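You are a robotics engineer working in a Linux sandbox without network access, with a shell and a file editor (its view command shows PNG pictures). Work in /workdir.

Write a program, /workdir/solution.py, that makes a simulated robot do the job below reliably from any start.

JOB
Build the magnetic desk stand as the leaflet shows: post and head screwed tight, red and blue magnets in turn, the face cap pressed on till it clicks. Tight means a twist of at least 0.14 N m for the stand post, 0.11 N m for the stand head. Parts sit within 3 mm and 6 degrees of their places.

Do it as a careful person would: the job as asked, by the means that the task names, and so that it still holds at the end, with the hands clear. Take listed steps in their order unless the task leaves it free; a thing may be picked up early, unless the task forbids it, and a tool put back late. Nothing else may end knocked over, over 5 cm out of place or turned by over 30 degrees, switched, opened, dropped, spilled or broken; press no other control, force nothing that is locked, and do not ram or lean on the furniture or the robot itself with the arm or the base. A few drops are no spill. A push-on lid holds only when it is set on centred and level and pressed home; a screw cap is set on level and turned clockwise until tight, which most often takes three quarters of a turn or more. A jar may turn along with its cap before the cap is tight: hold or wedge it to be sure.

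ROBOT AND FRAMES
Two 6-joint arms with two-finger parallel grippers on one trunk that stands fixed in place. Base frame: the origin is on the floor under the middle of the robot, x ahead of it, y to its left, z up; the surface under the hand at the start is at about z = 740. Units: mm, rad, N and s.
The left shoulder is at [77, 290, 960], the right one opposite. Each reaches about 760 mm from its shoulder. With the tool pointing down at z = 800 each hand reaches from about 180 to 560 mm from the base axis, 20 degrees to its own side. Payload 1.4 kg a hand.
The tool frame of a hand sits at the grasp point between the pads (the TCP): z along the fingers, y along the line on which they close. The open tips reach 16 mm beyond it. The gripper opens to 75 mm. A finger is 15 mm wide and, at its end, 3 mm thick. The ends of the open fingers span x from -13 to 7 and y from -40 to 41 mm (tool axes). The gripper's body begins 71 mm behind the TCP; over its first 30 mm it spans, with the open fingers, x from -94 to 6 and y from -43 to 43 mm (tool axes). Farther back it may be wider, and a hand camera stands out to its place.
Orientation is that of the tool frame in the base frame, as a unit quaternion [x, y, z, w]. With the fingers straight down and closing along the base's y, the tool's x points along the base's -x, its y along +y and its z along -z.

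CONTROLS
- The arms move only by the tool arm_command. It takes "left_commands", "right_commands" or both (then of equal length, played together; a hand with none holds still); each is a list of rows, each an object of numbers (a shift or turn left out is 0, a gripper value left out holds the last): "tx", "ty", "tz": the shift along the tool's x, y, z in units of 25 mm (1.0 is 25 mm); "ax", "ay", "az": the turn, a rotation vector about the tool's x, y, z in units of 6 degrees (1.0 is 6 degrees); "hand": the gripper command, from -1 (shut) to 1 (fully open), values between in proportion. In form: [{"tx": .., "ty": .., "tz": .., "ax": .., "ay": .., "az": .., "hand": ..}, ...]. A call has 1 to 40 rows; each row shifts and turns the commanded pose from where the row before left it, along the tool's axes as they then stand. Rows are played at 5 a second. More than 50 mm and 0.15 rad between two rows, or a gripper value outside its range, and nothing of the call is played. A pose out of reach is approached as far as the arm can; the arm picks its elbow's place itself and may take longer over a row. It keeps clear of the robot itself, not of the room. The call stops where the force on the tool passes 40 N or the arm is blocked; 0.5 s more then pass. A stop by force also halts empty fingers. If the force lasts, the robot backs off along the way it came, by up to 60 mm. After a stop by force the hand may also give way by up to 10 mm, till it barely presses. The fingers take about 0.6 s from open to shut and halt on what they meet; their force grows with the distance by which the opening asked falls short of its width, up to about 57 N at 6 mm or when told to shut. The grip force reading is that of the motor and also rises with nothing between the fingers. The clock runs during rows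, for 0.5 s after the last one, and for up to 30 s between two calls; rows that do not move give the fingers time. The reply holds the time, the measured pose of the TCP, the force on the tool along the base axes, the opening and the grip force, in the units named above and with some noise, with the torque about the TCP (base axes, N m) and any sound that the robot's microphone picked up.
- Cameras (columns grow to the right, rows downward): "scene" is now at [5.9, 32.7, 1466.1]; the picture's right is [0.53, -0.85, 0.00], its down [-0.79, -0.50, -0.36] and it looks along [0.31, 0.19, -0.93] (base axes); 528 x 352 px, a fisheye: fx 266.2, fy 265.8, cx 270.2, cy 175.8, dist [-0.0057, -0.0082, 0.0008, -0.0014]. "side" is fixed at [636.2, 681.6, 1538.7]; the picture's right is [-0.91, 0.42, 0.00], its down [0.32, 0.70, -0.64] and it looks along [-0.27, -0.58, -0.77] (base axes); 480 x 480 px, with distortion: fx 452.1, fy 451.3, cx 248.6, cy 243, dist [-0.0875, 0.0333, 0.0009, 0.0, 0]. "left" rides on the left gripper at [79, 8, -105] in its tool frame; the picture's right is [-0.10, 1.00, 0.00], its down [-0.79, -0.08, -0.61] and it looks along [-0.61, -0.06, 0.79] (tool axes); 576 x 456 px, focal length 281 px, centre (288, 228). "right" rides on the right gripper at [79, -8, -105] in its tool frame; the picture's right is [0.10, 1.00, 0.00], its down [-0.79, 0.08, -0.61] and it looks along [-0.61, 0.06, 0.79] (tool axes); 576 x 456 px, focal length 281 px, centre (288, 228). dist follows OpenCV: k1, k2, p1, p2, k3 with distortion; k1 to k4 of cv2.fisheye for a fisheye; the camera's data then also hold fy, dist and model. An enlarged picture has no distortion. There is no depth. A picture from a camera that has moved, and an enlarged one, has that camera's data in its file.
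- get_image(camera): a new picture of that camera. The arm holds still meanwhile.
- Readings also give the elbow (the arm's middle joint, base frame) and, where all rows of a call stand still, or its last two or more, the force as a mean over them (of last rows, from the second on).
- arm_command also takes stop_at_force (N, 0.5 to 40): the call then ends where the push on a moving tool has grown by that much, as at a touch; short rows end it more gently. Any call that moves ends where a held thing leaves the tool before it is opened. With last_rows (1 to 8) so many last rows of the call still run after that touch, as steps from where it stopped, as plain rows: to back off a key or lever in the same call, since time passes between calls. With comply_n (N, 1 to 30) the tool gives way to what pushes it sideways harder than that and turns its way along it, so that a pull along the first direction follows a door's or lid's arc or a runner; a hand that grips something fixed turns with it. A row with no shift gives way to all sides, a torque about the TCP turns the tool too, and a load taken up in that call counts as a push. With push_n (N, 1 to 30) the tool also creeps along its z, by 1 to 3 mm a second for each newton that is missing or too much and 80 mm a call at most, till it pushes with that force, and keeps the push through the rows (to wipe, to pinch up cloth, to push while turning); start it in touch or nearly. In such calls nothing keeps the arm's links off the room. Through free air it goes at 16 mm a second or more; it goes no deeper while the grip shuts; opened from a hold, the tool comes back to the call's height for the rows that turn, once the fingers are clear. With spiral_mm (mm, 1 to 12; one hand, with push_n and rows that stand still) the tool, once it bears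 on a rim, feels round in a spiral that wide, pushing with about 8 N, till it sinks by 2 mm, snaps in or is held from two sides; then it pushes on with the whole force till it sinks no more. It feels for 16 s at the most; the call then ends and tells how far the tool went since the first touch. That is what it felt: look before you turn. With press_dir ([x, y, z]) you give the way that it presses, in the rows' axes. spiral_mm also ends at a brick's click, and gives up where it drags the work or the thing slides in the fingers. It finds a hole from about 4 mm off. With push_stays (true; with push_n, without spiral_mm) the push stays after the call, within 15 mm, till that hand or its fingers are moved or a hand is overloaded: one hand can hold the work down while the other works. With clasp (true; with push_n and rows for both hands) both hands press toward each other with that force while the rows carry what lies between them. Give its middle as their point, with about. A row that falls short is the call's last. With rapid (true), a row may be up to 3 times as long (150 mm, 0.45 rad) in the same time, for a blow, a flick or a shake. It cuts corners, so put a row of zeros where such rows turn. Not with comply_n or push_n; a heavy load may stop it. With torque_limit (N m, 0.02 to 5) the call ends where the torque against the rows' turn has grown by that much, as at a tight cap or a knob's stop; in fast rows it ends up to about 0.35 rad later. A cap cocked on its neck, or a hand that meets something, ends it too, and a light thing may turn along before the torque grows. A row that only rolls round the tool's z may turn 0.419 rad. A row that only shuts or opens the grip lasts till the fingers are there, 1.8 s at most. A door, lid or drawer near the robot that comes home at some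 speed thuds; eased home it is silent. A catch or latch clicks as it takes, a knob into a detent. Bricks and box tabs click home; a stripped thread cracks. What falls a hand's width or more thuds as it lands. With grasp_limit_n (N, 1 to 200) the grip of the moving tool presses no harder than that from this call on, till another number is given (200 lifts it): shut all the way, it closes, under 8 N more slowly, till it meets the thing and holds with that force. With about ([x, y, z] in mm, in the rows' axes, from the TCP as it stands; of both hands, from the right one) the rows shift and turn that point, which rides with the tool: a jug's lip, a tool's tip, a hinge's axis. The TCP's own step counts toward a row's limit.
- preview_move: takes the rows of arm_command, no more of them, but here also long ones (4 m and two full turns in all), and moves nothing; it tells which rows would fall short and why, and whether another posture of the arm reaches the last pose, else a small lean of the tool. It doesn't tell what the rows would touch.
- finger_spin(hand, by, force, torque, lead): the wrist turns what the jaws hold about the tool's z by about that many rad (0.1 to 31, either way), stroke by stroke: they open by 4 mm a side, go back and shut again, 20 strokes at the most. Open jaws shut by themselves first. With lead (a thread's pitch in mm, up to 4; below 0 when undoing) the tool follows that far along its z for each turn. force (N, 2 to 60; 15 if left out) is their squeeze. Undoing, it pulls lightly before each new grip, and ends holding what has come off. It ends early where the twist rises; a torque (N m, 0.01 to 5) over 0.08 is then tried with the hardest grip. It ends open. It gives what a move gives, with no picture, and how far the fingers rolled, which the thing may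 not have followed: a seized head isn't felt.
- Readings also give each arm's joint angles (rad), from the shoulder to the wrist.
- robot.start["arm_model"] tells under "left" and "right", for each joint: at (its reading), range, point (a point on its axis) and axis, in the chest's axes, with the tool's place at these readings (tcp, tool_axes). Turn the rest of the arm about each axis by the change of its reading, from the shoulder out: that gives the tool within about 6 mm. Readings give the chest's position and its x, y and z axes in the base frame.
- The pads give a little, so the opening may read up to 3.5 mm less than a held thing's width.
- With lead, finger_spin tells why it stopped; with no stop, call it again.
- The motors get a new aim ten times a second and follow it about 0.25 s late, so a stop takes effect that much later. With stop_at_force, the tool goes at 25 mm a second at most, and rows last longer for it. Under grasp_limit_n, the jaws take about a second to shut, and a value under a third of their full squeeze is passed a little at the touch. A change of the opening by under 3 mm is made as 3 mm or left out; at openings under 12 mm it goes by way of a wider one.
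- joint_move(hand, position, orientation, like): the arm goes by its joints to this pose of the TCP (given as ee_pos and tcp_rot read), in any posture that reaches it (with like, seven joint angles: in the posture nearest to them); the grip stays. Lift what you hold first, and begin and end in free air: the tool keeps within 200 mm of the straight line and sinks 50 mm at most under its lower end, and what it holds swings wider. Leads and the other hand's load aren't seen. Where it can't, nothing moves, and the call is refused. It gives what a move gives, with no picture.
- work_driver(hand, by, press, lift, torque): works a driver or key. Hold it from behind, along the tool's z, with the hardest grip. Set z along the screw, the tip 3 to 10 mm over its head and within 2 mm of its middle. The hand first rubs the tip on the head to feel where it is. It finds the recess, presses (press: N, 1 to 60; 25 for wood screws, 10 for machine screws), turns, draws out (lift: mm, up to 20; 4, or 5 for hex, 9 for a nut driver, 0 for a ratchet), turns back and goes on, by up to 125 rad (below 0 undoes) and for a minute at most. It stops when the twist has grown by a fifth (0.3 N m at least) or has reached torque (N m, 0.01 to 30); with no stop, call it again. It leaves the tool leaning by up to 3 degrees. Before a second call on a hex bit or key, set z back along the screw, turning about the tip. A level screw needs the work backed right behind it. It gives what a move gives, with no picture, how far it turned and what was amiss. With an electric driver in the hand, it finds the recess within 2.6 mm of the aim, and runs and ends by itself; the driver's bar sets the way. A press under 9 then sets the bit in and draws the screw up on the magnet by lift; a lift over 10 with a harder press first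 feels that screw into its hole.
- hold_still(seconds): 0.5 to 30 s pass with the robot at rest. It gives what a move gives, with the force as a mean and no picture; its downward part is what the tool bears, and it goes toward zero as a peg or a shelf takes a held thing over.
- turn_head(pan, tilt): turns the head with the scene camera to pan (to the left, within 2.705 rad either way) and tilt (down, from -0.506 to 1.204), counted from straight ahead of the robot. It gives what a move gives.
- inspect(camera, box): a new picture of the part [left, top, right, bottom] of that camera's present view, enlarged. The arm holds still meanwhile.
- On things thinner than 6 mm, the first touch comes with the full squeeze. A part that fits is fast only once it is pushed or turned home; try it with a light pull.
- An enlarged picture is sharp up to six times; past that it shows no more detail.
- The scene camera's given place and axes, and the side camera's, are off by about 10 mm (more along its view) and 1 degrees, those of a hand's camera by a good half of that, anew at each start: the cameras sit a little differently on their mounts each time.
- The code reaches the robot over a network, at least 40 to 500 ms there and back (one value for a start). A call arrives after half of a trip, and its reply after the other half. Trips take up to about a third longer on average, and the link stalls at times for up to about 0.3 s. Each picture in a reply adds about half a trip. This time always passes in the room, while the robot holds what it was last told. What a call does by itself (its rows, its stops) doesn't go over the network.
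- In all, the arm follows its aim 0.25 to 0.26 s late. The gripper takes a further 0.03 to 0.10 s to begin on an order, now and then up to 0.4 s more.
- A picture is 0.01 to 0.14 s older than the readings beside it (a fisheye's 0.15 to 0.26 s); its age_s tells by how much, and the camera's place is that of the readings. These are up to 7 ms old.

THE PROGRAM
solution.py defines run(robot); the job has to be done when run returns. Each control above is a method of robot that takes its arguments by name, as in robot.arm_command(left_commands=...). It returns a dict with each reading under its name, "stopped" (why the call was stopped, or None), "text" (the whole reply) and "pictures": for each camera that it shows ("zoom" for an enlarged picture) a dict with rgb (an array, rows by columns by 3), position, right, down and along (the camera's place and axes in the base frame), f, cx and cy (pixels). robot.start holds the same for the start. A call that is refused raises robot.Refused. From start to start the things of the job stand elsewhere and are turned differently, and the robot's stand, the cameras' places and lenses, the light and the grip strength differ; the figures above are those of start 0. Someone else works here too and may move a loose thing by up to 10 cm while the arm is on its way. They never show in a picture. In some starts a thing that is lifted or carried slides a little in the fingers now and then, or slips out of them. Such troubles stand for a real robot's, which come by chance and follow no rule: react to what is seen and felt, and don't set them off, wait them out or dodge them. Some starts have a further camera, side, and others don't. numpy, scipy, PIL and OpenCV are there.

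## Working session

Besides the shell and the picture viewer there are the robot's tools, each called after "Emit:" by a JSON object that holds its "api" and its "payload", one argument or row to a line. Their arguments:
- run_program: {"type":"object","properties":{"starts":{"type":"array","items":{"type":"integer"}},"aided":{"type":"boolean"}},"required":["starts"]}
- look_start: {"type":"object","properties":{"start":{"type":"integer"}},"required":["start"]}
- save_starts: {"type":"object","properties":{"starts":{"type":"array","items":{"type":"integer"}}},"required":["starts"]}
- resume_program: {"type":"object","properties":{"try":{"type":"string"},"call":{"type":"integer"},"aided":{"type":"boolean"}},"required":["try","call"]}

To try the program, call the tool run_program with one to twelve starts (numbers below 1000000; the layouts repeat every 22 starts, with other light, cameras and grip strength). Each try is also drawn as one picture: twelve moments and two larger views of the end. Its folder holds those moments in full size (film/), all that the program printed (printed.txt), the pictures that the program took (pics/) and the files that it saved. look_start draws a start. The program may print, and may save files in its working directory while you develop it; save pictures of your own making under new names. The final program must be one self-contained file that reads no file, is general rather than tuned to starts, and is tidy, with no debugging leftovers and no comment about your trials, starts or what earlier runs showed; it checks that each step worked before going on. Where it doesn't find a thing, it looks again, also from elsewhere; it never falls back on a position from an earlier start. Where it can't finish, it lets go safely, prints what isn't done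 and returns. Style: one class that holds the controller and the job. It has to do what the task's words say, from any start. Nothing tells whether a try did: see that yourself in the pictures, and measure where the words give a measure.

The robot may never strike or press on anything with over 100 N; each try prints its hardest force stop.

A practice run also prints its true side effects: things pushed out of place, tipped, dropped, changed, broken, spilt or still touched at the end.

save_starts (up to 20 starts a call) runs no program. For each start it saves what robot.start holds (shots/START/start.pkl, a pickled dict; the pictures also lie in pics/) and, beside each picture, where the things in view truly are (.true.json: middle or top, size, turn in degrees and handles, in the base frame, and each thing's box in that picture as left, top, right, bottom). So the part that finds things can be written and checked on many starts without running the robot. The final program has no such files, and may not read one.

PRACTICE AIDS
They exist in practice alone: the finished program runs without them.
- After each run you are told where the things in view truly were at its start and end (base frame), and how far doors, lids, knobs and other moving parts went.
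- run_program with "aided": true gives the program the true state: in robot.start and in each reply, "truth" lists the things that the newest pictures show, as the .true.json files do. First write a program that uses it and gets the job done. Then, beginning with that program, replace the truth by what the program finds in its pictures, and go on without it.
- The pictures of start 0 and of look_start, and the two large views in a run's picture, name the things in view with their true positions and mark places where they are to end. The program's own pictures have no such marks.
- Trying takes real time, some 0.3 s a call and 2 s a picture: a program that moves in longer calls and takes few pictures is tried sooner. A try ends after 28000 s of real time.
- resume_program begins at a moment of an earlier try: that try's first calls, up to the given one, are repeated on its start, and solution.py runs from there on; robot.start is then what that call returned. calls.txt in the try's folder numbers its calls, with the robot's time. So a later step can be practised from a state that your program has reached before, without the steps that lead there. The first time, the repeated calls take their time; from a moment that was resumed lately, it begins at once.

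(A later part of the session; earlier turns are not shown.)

```bash
cd /workdir && ls && wc -l src/* dev/*.py
```

```text
__pycache__
build.sh
dev
pics
runs
shots
solution.py
src
start0
tools
v
    78 src/00_head.py
   331 src/10_geom.py
   132 src/15_parts.py
    86 src/20_arm.py
    98 src/25_find.py
   333 src/30_ctrl.py
   165 src/40_survey.py
   259 src/50_pick.py
   113 src/60_screw.py
    35 src/70_job.py
   111 dev/base.py
    25 dev/kin.py
    19 dev/mini.py
    24 dev/t1.py
    18 dev/t2.py
    12 dev/t3.py
     9 dev/t4.py
    15 dev/t5.py
    22 dev/t6.py
    56 dev/t7.py
    40 dev/t8.py
    23 dev/t_survey.py
  2004 total
```

```bash
cd /workdir && cat src/00_head.py src/10_geom.py src/15_parts.py src/20_arm.py
```

```text
"""Builds the magnetic desk stand with two soft arms, steered by their hand cameras."""
import collections
import functools
import itertools
import math

import cv2
import numpy as np
from scipy.optimize import least_squares
from scipy.spatial import ConvexHull
from scipy.spatial.transform import Rotation

Trouble = RuntimeError      # a step did not work out

DEG = math.pi / 180
UP = np.array([0.0, 0.0, 1.0])

# The arm (mm, rad). Joints: base, shoulder, elbow, wrist pitch, wrist swing, roll.
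SIDE = {"left": 1, "right": -1}
UPPER_ARM, FOREARM, WRIST, TOOL = 264.0, (245.0, 60.0), 73.6, np.array([44.0, 0.0, 166.75])
JOINT_LOW = np.array([-2.0, -1.0, 0.45, -1.5, -1.45, -2.03])
JOINT_HIGH = np.array([2.0, 1.9, 2.75, 1.5, 1.45, 2.03])
DEAD_BAND = np.array([0.25, 1.27, 0.97, 0.72, 0.74, 0.78]) * DEG    # how far friction keeps a joint behind its aim
DROOP = np.array([0, 0.27, 0.22, 0, 0, 0]) * DEG                    # how far weight pulls it past its aim
SCATTER = np.array([0.2, 0.4, 0.45, 0.4, 0.2, 0.25]) * DEG          # how much the place where it sticks varies
AIM_DOUBT = np.diag(np.r_[2, 2, 2, np.array([0.3] * 3 + [0.1] * 6) * DEG] ** 2)
KICK = np.array([1.0, 1.9, 2.0, 1.3, 1.1, 1.3]) * DEG               # the shortest pulse of the aim that moves it
KICK_GAIN = np.array([0.4, 0.8, 0.8, 0.42, 0.32, 0.35])
ALL_JOINTS = np.ones(6, bool)
ELBOW_STILL = np.array([1, 1, 0, 1, 1, 1], bool)
WRIST_JOINTS = np.array([0, 0, 0, 1, 1, 1], bool)
SHOULDER = np.array([0, 1, 0, 0, 0, 0], bool)
STIFFNESS = np.array([80.0, 80.0, 80.0, 10.0, 10.0, 10.0])        # N m / rad
ARM_SPREAD = np.r_[12, 12, 7, np.array([0.8, 0.8, 2, 3, 3, 4, 3, 4, 0.7, 0.7, 0.7]) * DEG,
                   2.5, 1.5, 2.5, np.array([0.6, 0.6, 0.6]) * DEG]

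SIGHTING = (0.8, 0.8, 0.5, 0.15, 0.15, 0.2)                          # what play in the joints adds (mm, degrees)
EDGE_WEIGHT = 0.25        # worth of one edge point, in 1 / px^2

# The bench (mm).
TABLE, MAT = 740.0, 752.0
PALLET = (150.0, 350.0)   # half sizes
PEGS = ((75, 135, 0), (75, -135, 0))
STOCK = {"foot": 1, "cover": 1, "head": 1, "cap": 1, "ballast": 2, "post": 1, "ring": 1, "red": 3, "blue": 3}
DECKS = {"foot": (50, 8.2), "cover": (50, 13), "head": (29.5, 23)}   # what can carry a thing: its radius and height

# Colours in Lab: the hues (degrees) between which each lies, and its least chroma.
COLOURS = {"mat": (160, 215, 13), "red": (5, 45, 26), "ring": (48, 95, 30), "blue": (262, 305, 20)}
CLEAR_SHARE = {"foot": 0.65, "cover": 0.58, "head": 0.65, "cap": 0.62, "ballast": 0.85, "post": 0.55}

# How a part is held: its width, the fingertips' height over its bottom, the play on each side, the squeeze (N).
Grip = collections.namedtuple("Grip", "width height play squeeze")
GRIPS = {"ballast": Grip(54, 6, 7, 40), "cover": Grip(25, 15.5, 8, 40), "ring": Grip(24, 2.5, 7, 30),
         "post": Grip(20, 45, 8, 40), "head": Grip(59, 9, 7, 40), "red": Grip(12, 5, 5, 25),
         "blue": Grip(12, 5, 5, 25), "cap": Grip(59, 4, 7, 25)}

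HEAD_RIM = 16.7           # the height at which the pads meet the head

# What is screwed: the fingertips' height on it, its height on its guide when home, and the twist (N m) to give it.
Screw = collections.namedtuple("Screw", "height home twist")
SCREWS = {"post": Screw(45, 44.3, 0.22), "head": Screw(6, 84.3, 0.18)}
LEAD = 1.4                # mm a turn

LEANS = {"red": (0, 12, 24), "blue": (0, 12, 24), "ring": (0, 15, 30, 45), "ballast": (0, 15, 30)}   # rights itself from
TIPS = np.array([1.5, 0, 14])   # the point between the fingertips, in the tool frame

# A way to move a part: the hand, its pitch and yaw on the part, and its yaw and the part's lean at the goal.
Way = collections.namedtuple("Way", "cost part pose hand pitch yaw final lean", defaults=[None] * 6)
AWKWARD = 45

# The order of the leaflet: each part's kind, the part that guides it, and the height over that part's bottom at which
# it comes to rest. Over that rest: where it is clear of all, where it is lined up, and where it meets its guide.
Step = collections.namedtuple("Step", "kind guide height clear hover entry")
STEPS = ([Step("ballast", "foot", 3.6, 9, 10, 4.4)] * 2 +
         [Step("cover", "foot", 9.4, 47, 41, 35), Step("ring", "foot", 34.3, 22, 26, 20),
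          Step("post", "foot", 50, 6, 11, 5), Step("head", "post", 90, 6, 11, 5)] +
         [Step("red", "head", 19, 12, 10, 4)] * 3 + [Step("blue", "head", 19, 12, 10, 4)] * 3 +
         [Step("cap", "head", 22, 9, 13, 2)])

# ---------------------------------------------------------------- geometry

def unit(v):
    v = np.asarray(v, float)
    return v / (np.linalg.norm(v, axis=-1, keepdims=True) + 1e-12)


def rot_x(a):
    c, s = math.cos(a), math.sin(a)
    return np.array([[1, 0, 0], [0, c, -s], [0, s, c]])


def rot_y(a):
    c, s = math.cos(a), math.sin(a)
    return np.array([[c, 0, s], [0, 1, 0], [-s, 0, c]])


def rot_z(a):
    c, s = math.cos(a), math.sin(a)
    return np.array([[c, -s, 0], [s, c, 0], [0, 0, 1]])


def rot_exp(w):
    return cv2.Rodrigues(np.asarray(w, float).reshape(3, 1))[0]


def rot_log(R):
    axis = np.array([R[2, 1] - R[1, 2], R[0, 2] - R[2, 0], R[1, 0] - R[0, 1]]) / 2
    sine = math.sqrt(axis @ axis)
    cosine = (R[0, 0] + R[1, 1] + R[2, 2] - 1) / 2
    if cosine < -0.99:
        return Rotation.from_matrix(R).as_rotvec()
    return axis * (math.atan2(sine, cosine) / sine if sine > 1e-12 else 1.0)


def rot_between(a, b):
    """The shortest turn that takes direction a to direction b."""
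    a, b = unit(a), unit(b)
    axis = np.cross(a, b)
    return rot_exp(unit(axis) * math.atan2(np.linalg.norm(axis), a @ b))


def frame(p=(0, 0, 0), R=None):
    T = np.eye(4)
    T[:3, 3] = p
    if R is not None:
        T[:3, :3] = R
    return T


def inverse(T):
    return frame(-T[:3, :3].T @ T[:3, 3], T[:3, :3].T)


def apply(T, points):
    return np.asarray(points, float) @ T[:3, :3].T + T[:3, 3]


def nudged(T, xi):
    """T shifted by xi[:3] and turned by xi[3:], both along its own axes."""
    return T @ frame(xi[:3], rot_exp(xi[3:]))


def offset(A, B):
    """The xi with nudged(A, xi) == B."""
    D = inverse(A) @ B
    return np.r_[D[:3, 3], rot_log(D[:3, :3])]


def shifted(T, d):
    return frame(T[:3, 3] + d, T[:3, :3])


def turned(T, R, about):
    return frame(about + R @ (T[:3, 3] - about), R @ T[:3, :3])


def heading(v):
    return math.atan2(v[1], v[0])


def wrap(a, period=2 * math.pi):
    return (a + period / 2) % period - period / 2


def tilt_of(T):
    return math.acos(min(1.0, max(-1.0, T[2, 2])))


# ---------------------------------------------------------------- shapes and their edges

def prism(r, z0, z1, x=0.0, y=0.0):
    """An upright cylinder as half-spaces n.p <= d."""
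    a = np.arange(24) * math.pi / 12
    n = np.c_[np.cos(a), np.sin(a), 0 * a]
    return np.r_[np.c_[n, 0.985 * r - 0.1 + n @ (x, y, 0)], [[0, 0, 1, z1 - 0.1], [0, 0, -1, -z0 - 0.1]]]


def hull(points):
    planes = np.unique(ConvexHull(points).equations.round(6), axis=0)
    return planes * (1, 1, 1, -1)


def corners(lo, hi):
    return np.array(list(itertools.product(*zip(lo, hi))), float)


def rectangle(a, b, z, x=0.0):
    c = [(x - a, -b, z), (x + a, -b, z), (x + a, b, z), (x - a, b, z)]
    return [(c[i], c[(i + 1) % 4]) for i in range(4)]


def placed(solids, T):
    out = []
    for s in solids:
        n = s[:, :3] @ T[:3, :3].T
        out.append(np.c_[n, s[:, 3] + n @ T[:3, 3]])
    return out


def joined(pieces):
    """One shape of several, each given with its pose."""
    return dict(pieces=pieces, exact=True, solids=[s for piece, T in pieces for s in placed(piece["solids"], T)])


def hidden(points, eye, solids):
    """Which points have one of the convex solids between them and the eye."""
    out = np.zeros(len(points), bool)
    for s in solids:
        room = s[:, 3] - points @ s[:, :3].T
        rate = (eye - points) @ s[:, :3].T
        t = room / np.where(np.abs(rate) < 1e-9, 1e-9, rate)
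        enter = np.maximum(np.where(rate < 0, t, -np.inf).max(1), 0)
        leave = np.minimum(np.where(rate >= 0, t, np.inf).min(1), 1)
        out |= leave > enter
    return out


def outline(shape, eye, step):
    """Points and tangents of a shape's edges as seen from eye (all in the shape's axes)."""
    points, tangents = [], []
    for piece, T in shape.get("pieces", ()):
        own_points, own_tangents = outline(piece, apply(inverse(T), eye), step)
        points.append(apply(T, own_points))
        tangents.append(own_tangents @ T[:3, :3].T)
    for x, y, z, r, half in shape.get("circles", ()):
        n = int(np.clip(2 * math.pi * r / step, 16, 120))
        a = heading(eye) + (np.arange(n) + 0.5) * 2 * math.pi / n
        a = a[half * (np.cos(a - heading(eye)) - r / math.hypot(eye[0], eye[1], 1)) >= 0]
        points.append(np.c_[x + r * np.cos(a), y + r * np.sin(a), z + 0 * a])
        tangents.append(np.c_[-np.sin(a), np.cos(a), 0 * a])
    lines = list(shape.get("lines", ()))
    for r, z0, z1 in shape.get("walls", ()):
        far = math.hypot(eye[0], eye[1])
        if far > 1.2 * r:
            for side in (-1, 1):
                a = heading(eye) + side * math.acos(r / far)
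                lines.append(((r * math.cos(a), r * math.sin(a), z0), (r * math.cos(a), r * math.sin(a), z1)))
    for a, b in lines:
        a, b = np.array(a, float), np.array(b, float)
        n = int(np.clip(np.linalg.norm(b - a) / step, 2, 40))
        points.append(a + np.outer((np.arange(n) + 0.5) / n, b - a))
        tangents.append(np.tile(unit(b - a), (n, 1)))
    return np.vstack(points), np.vstack(tangents)


def project(view, points):
    q = (np.asarray(points, float) - view["pose"][:3, 3]) @ view["pose"][:3, :3]
    return q[..., :2] / np.maximum(q[..., 2:], 1e-3) * view["f"] + view["centre"]


def sight(view, pixels):
    """Unit rays through pixels, in the base frame."""
    d = (np.asarray(pixels, float) - view["centre"]) / view["f"]
    return unit(np.concatenate([d, np.ones(d.shape[:-1] + (1,))], -1) @ view["pose"][:3, :3].T)


def on_level(view, pixels, z):
    eye, d = view["pose"][:3, 3], sight(view, pixels)
    return eye + d * ((z - eye[2]) / np.minimum(d[..., 2:], -1e-3))


def make_view(picture, pose):
    lab = cv2.cvtColor(picture["rgb"].astype(np.float32) / 255, cv2.COLOR_RGB2Lab)
    lab = cv2.GaussianBlur(lab, (0, 0), 0.9)
    grain = float(np.median(np.linalg.norm(lab[:, 2:] - lab[:, :-2], axis=2))) / 2
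    return {"rgb": picture["rgb"], "lab": lab, "grain": max(grain, 0.12), "pose": pose, "f": picture["f"],
            "centre": np.array([picture["cx"], picture["cy"]]) - 0.5, "screens": []}


def seen_edges(view, shape, T, spacing=5.0):
    """The edge points of a shape at pose T that the view should show, with their normals in the picture."""
    eye = view["pose"][:3, 3]
    own_eye = apply(inverse(T), eye)
    points, tangents = outline(shape, own_eye, spacing * np.linalg.norm(own_eye) / view["f"])
    world = apply(T, points)
    px = project(view, world)
    along = project(view, apply(T, points + 0.1 * tangents)) - px
    height, width = view["lab"].shape[:2]
    keep = (px > 4).all(1) & (px < (width - 5, height - 5)).all(1)
    keep &= ~hidden(points, own_eye, shape.get("solids", ())) & ~hidden(world, eye, view["screens"])
    along = unit(along[keep])
    return points[keep], px[keep], np.c_[-along[:, 1], along[:, 0]]


def probe_edges(view, px, normals, reach):
    """For each point, the step along its normal to the likeliest edge, and how clear that edge is (0 to 1)."""
    s = np.arange(-math.ceil(reach) - 2, math.ceil(reach) + 3, dtype=np.float32)
    along = np.c_[normals[:, 1], -normals[:, 0]]
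    profile = 0
    for side in (-1.5, 0, 1.5):
        grid = ((px + side * along)[:, None] + normals[:, None] * s[:, None]).astype(np.float32)
        profile = profile + cv2.remap(view["lab"], grid, None, cv2.INTER_LINEAR, borderMode=cv2.BORDER_REPLICATE)
    slope = np.linalg.norm(profile[:, 2:] - profile[:, :-2], axis=2) / 6
    before, mid, after = slope[:, :-2], slope[:, 1:-1], slope[:, 2:]
    peak = (mid >= before) & (mid > after)
    at = s[2:-2] + 0.5 * (before - after) / np.minimum(before - 2 * mid + after, -1e-6) * peak
    clear = peak * mid ** 2 / (mid ** 2 + (4 * view["grain"]) ** 2)
    best = np.argmax(clear * mid ** 0.3 * np.exp(-(at / reach) ** 2), axis=1)
    rows = np.arange(len(px))
    return at[rows, best], clear[rows, best]


def edge_rates(view, T, points, normals):
    """Where a shape's points show, and how far they move along their normals as the shape is nudged."""
    C = inverse(view["pose"]) @ T
    q = apply(C, points)
    flat = q[:, :2] / q[:, 2:]
    push = np.c_[normals, -(normals * flat).sum(1)] * view["f"] / q[:, 2:] @ C[:3, :3]
    return flat * view["f"] + view["centre"], np.c_[push, np.cross(points, push)]


def fit_shape(view, shape, T, prior, reaches=(10, 6, 4, 2.5, 2)):
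    """Pull a shape's edges onto the picture's edges.

    prior is (pose, information) about the shape's own axes. Returns the pose, the information that the picture
    alone gives, and the share of the edges that were found. Rounded edges make a part look a little larger or
    smaller, and so nearer or farther, than it is; the fit allows for that."""
    depth = np.r_[(T[:3, 3] - view["pose"][:3, 3]) @ T[:3, :3], 0, 0, 0] * (0.003 if shape.get("exact") else 0.01)
    loose = loosened(prior[1], np.outer(depth, depth))
    for reach in reaches:
        points, px, normals = seen_edges(view, shape, T)
        if len(points) < 12:
            return T, np.zeros((6, 6)), 0.0
        step, clear = probe_edges(view, px, normals, reach)
        goal = px + normals * step[:, None]
        for _ in range(3):
            px, J = edge_rates(view, T, points, normals)
            miss = ((goal - px) * normals).sum(1)
            weight = clear / (1 + (miss / (0.3 * reach)) ** 2) ** 2 * EDGE_WEIGHT
            info = J.T @ (J * weight[:, None])
            T = nudged(T, np.linalg.solve(info + loose, J.T @ (weight * miss) + loose @ offset(T, prior[0])))
    share = float(np.sum(clear * np.exp(-(miss / 1.5) ** 2))) / max(len(miss), 24)
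    return nudged(T, depth * (depth @ loose @ offset(T, prior[0]))), loosened(info, np.outer(depth, depth)), share


def loosened(info, variance):
    return np.linalg.inv(np.linalg.inv(info + spread(*[300] * 6)) + variance)


def grown(image, radius):
    return cv2.dilate(image, cv2.getStructuringElement(cv2.MORPH_ELLIPSE, (2 * int(radius) + 1,) * 2))


def edge_maps(view, slack):
    """For 12 directions, how clear an edge across that direction lies within slack pixels."""
    if "edges" not in view:
        gx, gy = (cv2.Sobel(view["lab"], cv2.CV_32F, i, 1 - i, scale=1 / 8) for i in (1, 0))
        xx, xy, yy = (gx * gx).sum(2), (gx * gy).sum(2), (gy * gy).sum(2)
        view["edges"] = []
        for a in np.arange(12) * math.pi / 12:
            c, s = math.cos(a), math.sin(a)
            across = np.maximum(c * c * xx + 2 * c * s * xy + s * s * yy, 0)
            power = np.maximum(np.sqrt(across) - 2 * np.sqrt(np.maximum(xx + yy - across, 0)), 0)
            power = cv2.GaussianBlur(power, (0, 0), 1.0) ** 2
            view["edges"].append(power / (power + (3 * view["grain"]) ** 2))
    if view.get("slack") != slack:
        view["slack"] = slack
        view["maps"] = np.stack([cv2.GaussianBlur(grown(m, slack), (0, 0), 0.5 * slack) for m in view["edges"]])
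    return view["maps"]


def best_shifts(view, maps, shape, poses, shifts, apart, count):
    """Try each pose at each shift; returns for each pose the best few (score, pose, shift), apart pixels apart."""
    height, width = maps.shape[1:]
    found = []
    for T in poses:
        points, _, normals = seen_edges(view, shape, T, spacing=9.0)
        if len(points) < 8:
            continue
        pick = np.linspace(0, len(points) - 1, min(len(points), 70)).astype(int)
        bins = np.round(np.arctan2(normals[pick, 1], normals[pick, 0]) * 12 / math.pi).astype(int) % 12
        px = np.round(project(view, apply(T, points[pick]) + shifts[:, None])).astype(int)
        score = maps[bins, px[..., 1].clip(0, height - 1), px[..., 0].clip(0, width - 1)].mean(1)
        middle = px.mean(1)
        for _ in range(count):
            i = int(np.argmax(score))
            found.append((score[i], T, shifts[i]))
            score[np.linalg.norm(middle - middle[i], axis=1) < apart] = -1
    return found


def scan_shape(view, shape, poses, shifts, slack, count):
    """The best few (pose, shift) of all poses at all shifts."""
    found = best_shifts(view, edge_maps(view, slack), shape, poses, shifts, 3 * slack, count)
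    return [(T, shift) for _, T, shift in sorted(found, key=lambda f: -f[0])[:count]]


def find_shape(view, shape, poses, doubt, info, deep=0, slack=None):
    """Search for a shape within doubt mm of some poses, across the line of sight, and fit it with info as prior."""
    to_it = poses[0][:3, 3] - view["pose"][:3, 3]
    pixel = np.linalg.norm(to_it) / view["f"]
    slack = slack or int(np.clip(doubt / pixel / 20, 3, 7))
    shifts = lattice((doubt, doubt, deep), (slack * pixel, slack * pixel, max(deep / 2, 1))) @ rot_between(UP, -to_it).T
    guesses = [(poses[0], np.zeros(3))] + scan_shape(view, shape, poses, shifts, slack, 4)
    reaches = (3 * slack, 2 * slack, min(5, 2 * slack), min(3.5, 2 * slack), 2.5, 2)
    return max((fit_shape(view, shape, shifted(T, shift), (T, info), reaches) for T, shift in guesses),
               key=lambda fit: fit[2])


def spread(*sigmas):
    """An information matrix from six spreads: three in mm, three in degrees."""
    return np.diag(np.r_[sigmas[:3], np.radians(sigmas[3:])] ** -2.0)


def lattice(half, step):
    """Shifts on a grid of the given half-widths and steps along x, y and z."""
    axes = [np.arange(-int(h / s), int(h / s) + 1) * s for h, s in zip(half, np.broadcast_to(step, 3))]
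    return np.stack(np.meshgrid(*axes), -1).reshape(-1, 3)


# ---------------------------------------------------------------- the parts and the gripper

def turned_shape(rims, walls, body, near=(), far=(), holes=(), lines=(), exact=False):
    """A round part: its rims (z, r), some of which show only on the near or the far side, the walls whose
    sides show (r, z0, z1), its bulk (r, z0, z1) and its holes (x, y, z, r)."""
    circles = [(0, 0, z, r, half) for half, group in ((0, rims), (1, near), (-1, far)) for z, r in group]
    return dict(circles=circles + [(*hole, 0) for hole in holes], walls=walls, lines=lines, exact=exact,
                solids=[prism(*b) for b in body])


POCKETS = [(18.12 * math.cos(a), 18.12 * math.sin(a)) for a in np.arange(6) * math.pi / 3]
MAGNET = turned_shape([(12, 5.2), (11.15, 6), (0.75, 6), (0, 5.2)], [(6, 1, 11)], [(6, 0.9, 11), (5, 0, 12)])
SHAPES = {
    "foot": turned_shape([(8.2, 50), (0, 50), (18.2, 8.9), (8.2, 8.9), (54.3, 3)], [(4, 18, 52), (8.9, 8, 18)],
                         [(50, 0, 8), (8.9, 8, 18), (4, 18, 52.5)],
                         lines=rectangle(10.75, 27.75, 8.2, 23) + rectangle(10.75, 27.75, 8.2, -23), exact=True),
    "ballast": dict(lines=rectangle(9.5, 26.7, 14.9) + rectangle(9.8, 26.8, 0.4),
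                    solids=[hull(corners((-9.7, -26.7, 0), (9.7, 26.7, 14.3)))]),
    "cover": turned_shape([(0, 50), (24.6, 12.5), (13, 12.5), (24.6, 5.1)], [(12.5, 13, 24)],
                          [(50, 0.2, 10), (48.8, 9, 12.6), (12.3, 12, 24.3)], near=[(13, 48.8)], far=[(12.65, 49.45)]),
    "ring": turned_shape([(10, 11.33), (9.33, 12), (0.67, 12), (9.33, 4.57)], [(12, 1, 9)], [(12, 0.7, 9.3)]),
    "post": turned_shape([(84.3, 9.8), (0, 10), (94.6, 3)], [(10, 0, 83), (4, 85, 92)],
                         [(10, 0.2, 83.8), (3.9, 83, 93.3)]),
    "head": turned_shape([(23, 26.5), (19.05, 29.5), (19.05, 26.5), (14.45, 29.5), (0, 10)], [],
                         [(26.5, 19.3, 22.9), (29.5, 14.7, 18.8), (10, 0, 15)],
                         holes=[(x, y, 23, 6.48) for x, y in POCKETS], exact=True),
    "red": MAGNET,
    "blue": MAGNET,
    "cap": turned_shape([(0, 29.5)], [(29.5, 0, 13)], [(29.5, 0.2, 13), (26.5, 0, 15.7)],
                        near=[(12, 29.5), (14.9, 26.8)], far=[(16, 26.8), (14.7, 29.4)]),
}
MAT_SHAPE = dict(lines=rectangle(PALLET[0] - 4, PALLET[1] - 4, 0), exact=True)
LEAFLET = dict(lines=[((0, -210, 3), (0, 210, 3))] + [((0, y, 3), (45, y, 65)) for y in (-210, 210)])
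LEAFLET_BULK = np.array([(x, y, z) for y in (-215, 215) for x, z in ((-4, 0), (-4, 5), (185, 270), (250, 0))], float)


def finger_point(width, side, x, z, depth=1.0):
    """A point of a finger in the tool frame; depth runs from its pad (0) to its back (1)."""
    thickness = 2.9 + 0.178 * (16 - z) + 0.25 * min(max(-14 - z, 0), 35)
    return x, side * (width / 2 + depth * thickness), z


def finger_back(z):
    return -4 - 0.886 * (16 - z)


def finger_shape(width):
    """The edges of both fingertips that the hand's camera sees against the mat."""
    lines = []
    for side in (-1, 1):
        ends = (((7, 15.3, 1), (7, -12, 1)), ((7, 16.25, 0.27), (7, 16.25, 0.9)), ((7, 16, 0), (-4, 16, 0)),
                ((-4, 16, 0), (finger_back(0), 0, 0)))
        lines += [[finger_point(width, side, *end) for end in pair] for pair in ends]
    return dict(lines=lines, exact=True)


def finger_solids(width):
    return [hull([finger_point(width - 0.6, side, x, z, depth) for z in zs for x in (7.3, finger_back(z) - 0.3)
                  for depth in (0, 1.2)]) for side in (-1, 1) for zs in ((16.5, -14), (-14, -71))]


@functools.lru_cache(maxsize=None)
def gripper_balls(width):
    """Balls (x, y, z, r) in the tool frame that cover the fingers, the gripper's body and its camera."""
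    balls = []
    for z, step, r in [(z, 3, 0) for z in (16, 13, 10, 7, 4)] + [(z, 7, 1) for z in (0, -6, -12, -20)] + \
                      [(z, 14, 4) for z in (-32, -45, -58)]:
        for x in np.linspace(7, finger_back(z), int((7 - finger_back(z)) / step) + 2):
            balls += [(*finger_point(width, side, x, z, depth), r) for side in (-1, 1) for depth in (0, 1)]
    balls += [(*p, 12) for p in lattice((45, 36, 18), 18 - 1e-6) + (-42, 0, -99)]
    balls += [(x, y, z, 16) for x, z in ((82, -108), (55, -116), (28, -120), (0, -124)) for y in (-8, 8)]
    balls += [(-TOOL[0], 0, z, 33) for z in (-120, -145, -170, -195)]
    return np.array(balls)


@functools.lru_cache(maxsize=None)
def part_balls(kind):
    points, _ = outline(SHAPES[kind], np.array([500.0, 0, 0]), 8)
    return np.c_[points, np.zeros(len(points))]


def moved_balls(T, balls):
    return np.c_[apply(T, balls[:, :3]), balls[:, 3]]


def gaps(balls, solids):
    """The least room between some balls and each of some convex solids; above 30 mm it is only an estimate."""
    points = np.ascontiguousarray(balls[:, :3].T)
    low, high = (balls[:, :3] - balls[:, 3:]).min(0), (balls[:, :3] + balls[:, 3:]).max(0)
    rough = [(s[:, :3] @ (low + high) / 2 - np.abs(s[:, :3]) @ (high - low) / 2 - s[:, 3]).max() for s in solids]
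    return np.array([far if far > 30 else ((s[:, :3] @ points - s[:, 3:]).max(0) - balls[:, 3]).min()
                     for s, far in zip(solids, rough)])


def clearance(balls, solids):
    return gaps(balls, solids).min(initial=1e3)


def part_points(kind, T):
    return apply(T, part_balls(kind)[:, :3])


def grip_pose(kind, yaw, pitch, height=None):
    """Where the tool holds a part, in the part's axes."""
    R, height = tool_axes(yaw, pitch), GRIPS[kind].height if height is None else height
    lowest = min((R @ (x, 0, 16))[2] for x in (-4, 7))
    x, y, _ = R @ (1.5 + 3.5 * pitch, 0, 16)
    ahead = (HEAD_RIM - height - 2) * math.tan(pitch - 20 * DEG) if kind == "head" else 0
    return frame(rot_z(yaw) @ (ahead, 0, height - lowest) - (x, y, 0), R)


def tipped(kind, pose, yaw, lean):
    """A part standing at pose, tipped over its lower edge about the line on which a grip at yaw closes."""
    edge = rot_z(yaw) @ (np.sign(lean) * part_balls(kind)[:, 0].max(), 0, 0)
    return pose @ turned(np.eye(4), rot_z(yaw) @ rot_y(lean) @ rot_z(-yaw), edge)


def namings(kind, pose):
    """A part that looks the same upside down has two poses. Returns those that are not head down."""
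    poses = [pose]
    if kind in ("ballast", "ring", "red", "blue"):
        poses.append(turned(pose, rot_exp(pose[:3, 1] * math.pi), middle_of(kind, pose)))
    return [T for T in poses if T[2, 2] > -0.5]


def like(kind, pose, old):
    """Of the poses that describe the same lie of a part, the one nearest to old."""
    pose = max(namings(kind, pose) or [pose], key=lambda T: T[:3, 2] @ old[:3, 2])
    period = {"ballast": math.pi, "head": math.pi / 3}.get(kind, 1e-6)
    turn = heading((pose[:3, :3].T @ rot_between(old[:3, 2], pose[:3, 2]) @ old[:3, :3])[:, 0])
    return pose @ frame(R=rot_z(turn - wrap(turn, period)))

# ---------------------------------------------------------------- the arm

def arm_base(hand):
    return np.array([60.0, 300.0 * SIDE[hand], 960.0])


def chain(hand, a):
    """The tool pose and the six joint axes (points, directions) at joint angles a."""
    base = arm_base(hand)
    R0 = rot_z(a[0])
    shoulder = base + 20 * R0[:, 0]
    elbow = shoulder + R0 @ rot_y(a[1]) @ (0, 0, UPPER_ARM)
    wrist = elbow + R0 @ rot_y(a[1] + a[2]) @ (-FOREARM[1], 0, FOREARM[0])
    R3 = R0 @ rot_y(a[1] + a[2] + a[3])
    knuckle = wrist + WRIST * R3[:, 2]
    R = R3 @ rot_x(-a[4]) @ rot_z(a[5])
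    points = np.array([base, shoulder, elbow, wrist, knuckle, knuckle])
    axes = np.array([R0[:, 2], R0[:, 1], R0[:, 1], R0[:, 1], -R3[:, 0], R[:, 2]])
    return frame(knuckle + R @ TOOL, R), points, axes


def forward(hand, a):
    return chain(hand, a)[0]


def jacobian(hand, a, point=None):
    """How a point on the tool shifts (mm) and the tool turns (rad) with each joint."""
    T, points, axes = chain(hand, a)
    return np.r_[np.cross(axes, (T[:3, 3] if point is None else point) - points).T, axes.T]


def backward(hand, T):
    """The joint angles for tool pose T; where the arm is too short, they stretch it."""
    R = T[:3, :3]
    w = T[:3, 3] - R @ TOOL - arm_base(hand)
    a0 = heading(w)
    local = rot_z(-a0) @ R
    a4 = math.asin(np.clip(local[1, 2], -1, 1))
    pitch = math.atan2(local[0, 2], local[2, 2]) % (2 * math.pi)
    a5 = heading((rot_y(pitch) @ rot_x(-a4)).T @ local[:, 0])
    out = math.hypot(w[0], w[1]) - 20 - WRIST * math.sin(pitch)
    up = w[2] - WRIST * math.cos(pitch)
    fore = math.hypot(*FOREARM)
    c = (out * out + up * up - UPPER_ARM ** 2 - fore ** 2) / (2 * UPPER_ARM * fore)
    c = min(max(c, -1.0), 1.0)
    bend = math.acos(c)
    a1 = math.atan2(out, up) - math.atan2(fore * math.sin(bend), UPPER_ARM + fore * c)
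    a2 = bend + math.atan2(FOREARM[1], FOREARM[0])
    return np.array([a0, a1, a2, pitch - a1 - a2, a4, a5])


def levers(a):
    """How far out the wrist is from the shoulder, the elbow and the wrist's pitch joint."""
    forearm = FOREARM[0] * math.sin(a[1] + a[2]) - FOREARM[1] * math.cos(a[1] + a[2])
    return np.cumsum([WRIST * math.sin(a[1] + a[2] + a[3]), forearm, UPPER_ARM * math.sin(a[1])])[::-1]


def sag(a, x):
    """How far the arm's own weight bends each joint beyond its reading."""
    return np.r_[0, x[11:14] * levers(a) / 500, 0, 0]


def burden(a):
    """By what factor the arm's own weight changes each joint's friction."""
    return np.r_[1, 0.24 + abs(levers(a)[0]) / 500, 1, 1, 1, 1]


def arm_balls(hand, a, width):
    """Balls in the tool frame that cover the gripper, the wrist and the forearm."""
    T, points, axes = chain(hand, a)
    balls = [(*(points[4] + out * axes[4]), 36) for out in (45, 72)]
    balls += [(*p, 42) for p in np.linspace(points[3], points[2], 6)]
    return np.r_[gripper_balls(round(width)), moved_balls(inverse(T), np.array(balls))]


def true_pose(hand, a, x):
    """The tool pose at read angles a, given the arm's errors x: base, joint zeros, sag and hand."""
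    T = forward(hand, a + x[5:11] + sag(a, x))
    return nudged(shifted(turned(T, rot_exp((x[3], x[4], 0)), arm_base(hand)), x[:3]), x[14:20])


def tool_axes(yaw, pitch):
    """The tool with its pads closing level, facing along yaw, its tips leaning forward by pitch."""
    return rot_z(yaw) @ np.diag([-1.0, 1.0, -1.0]) @ rot_y(-pitch)
```

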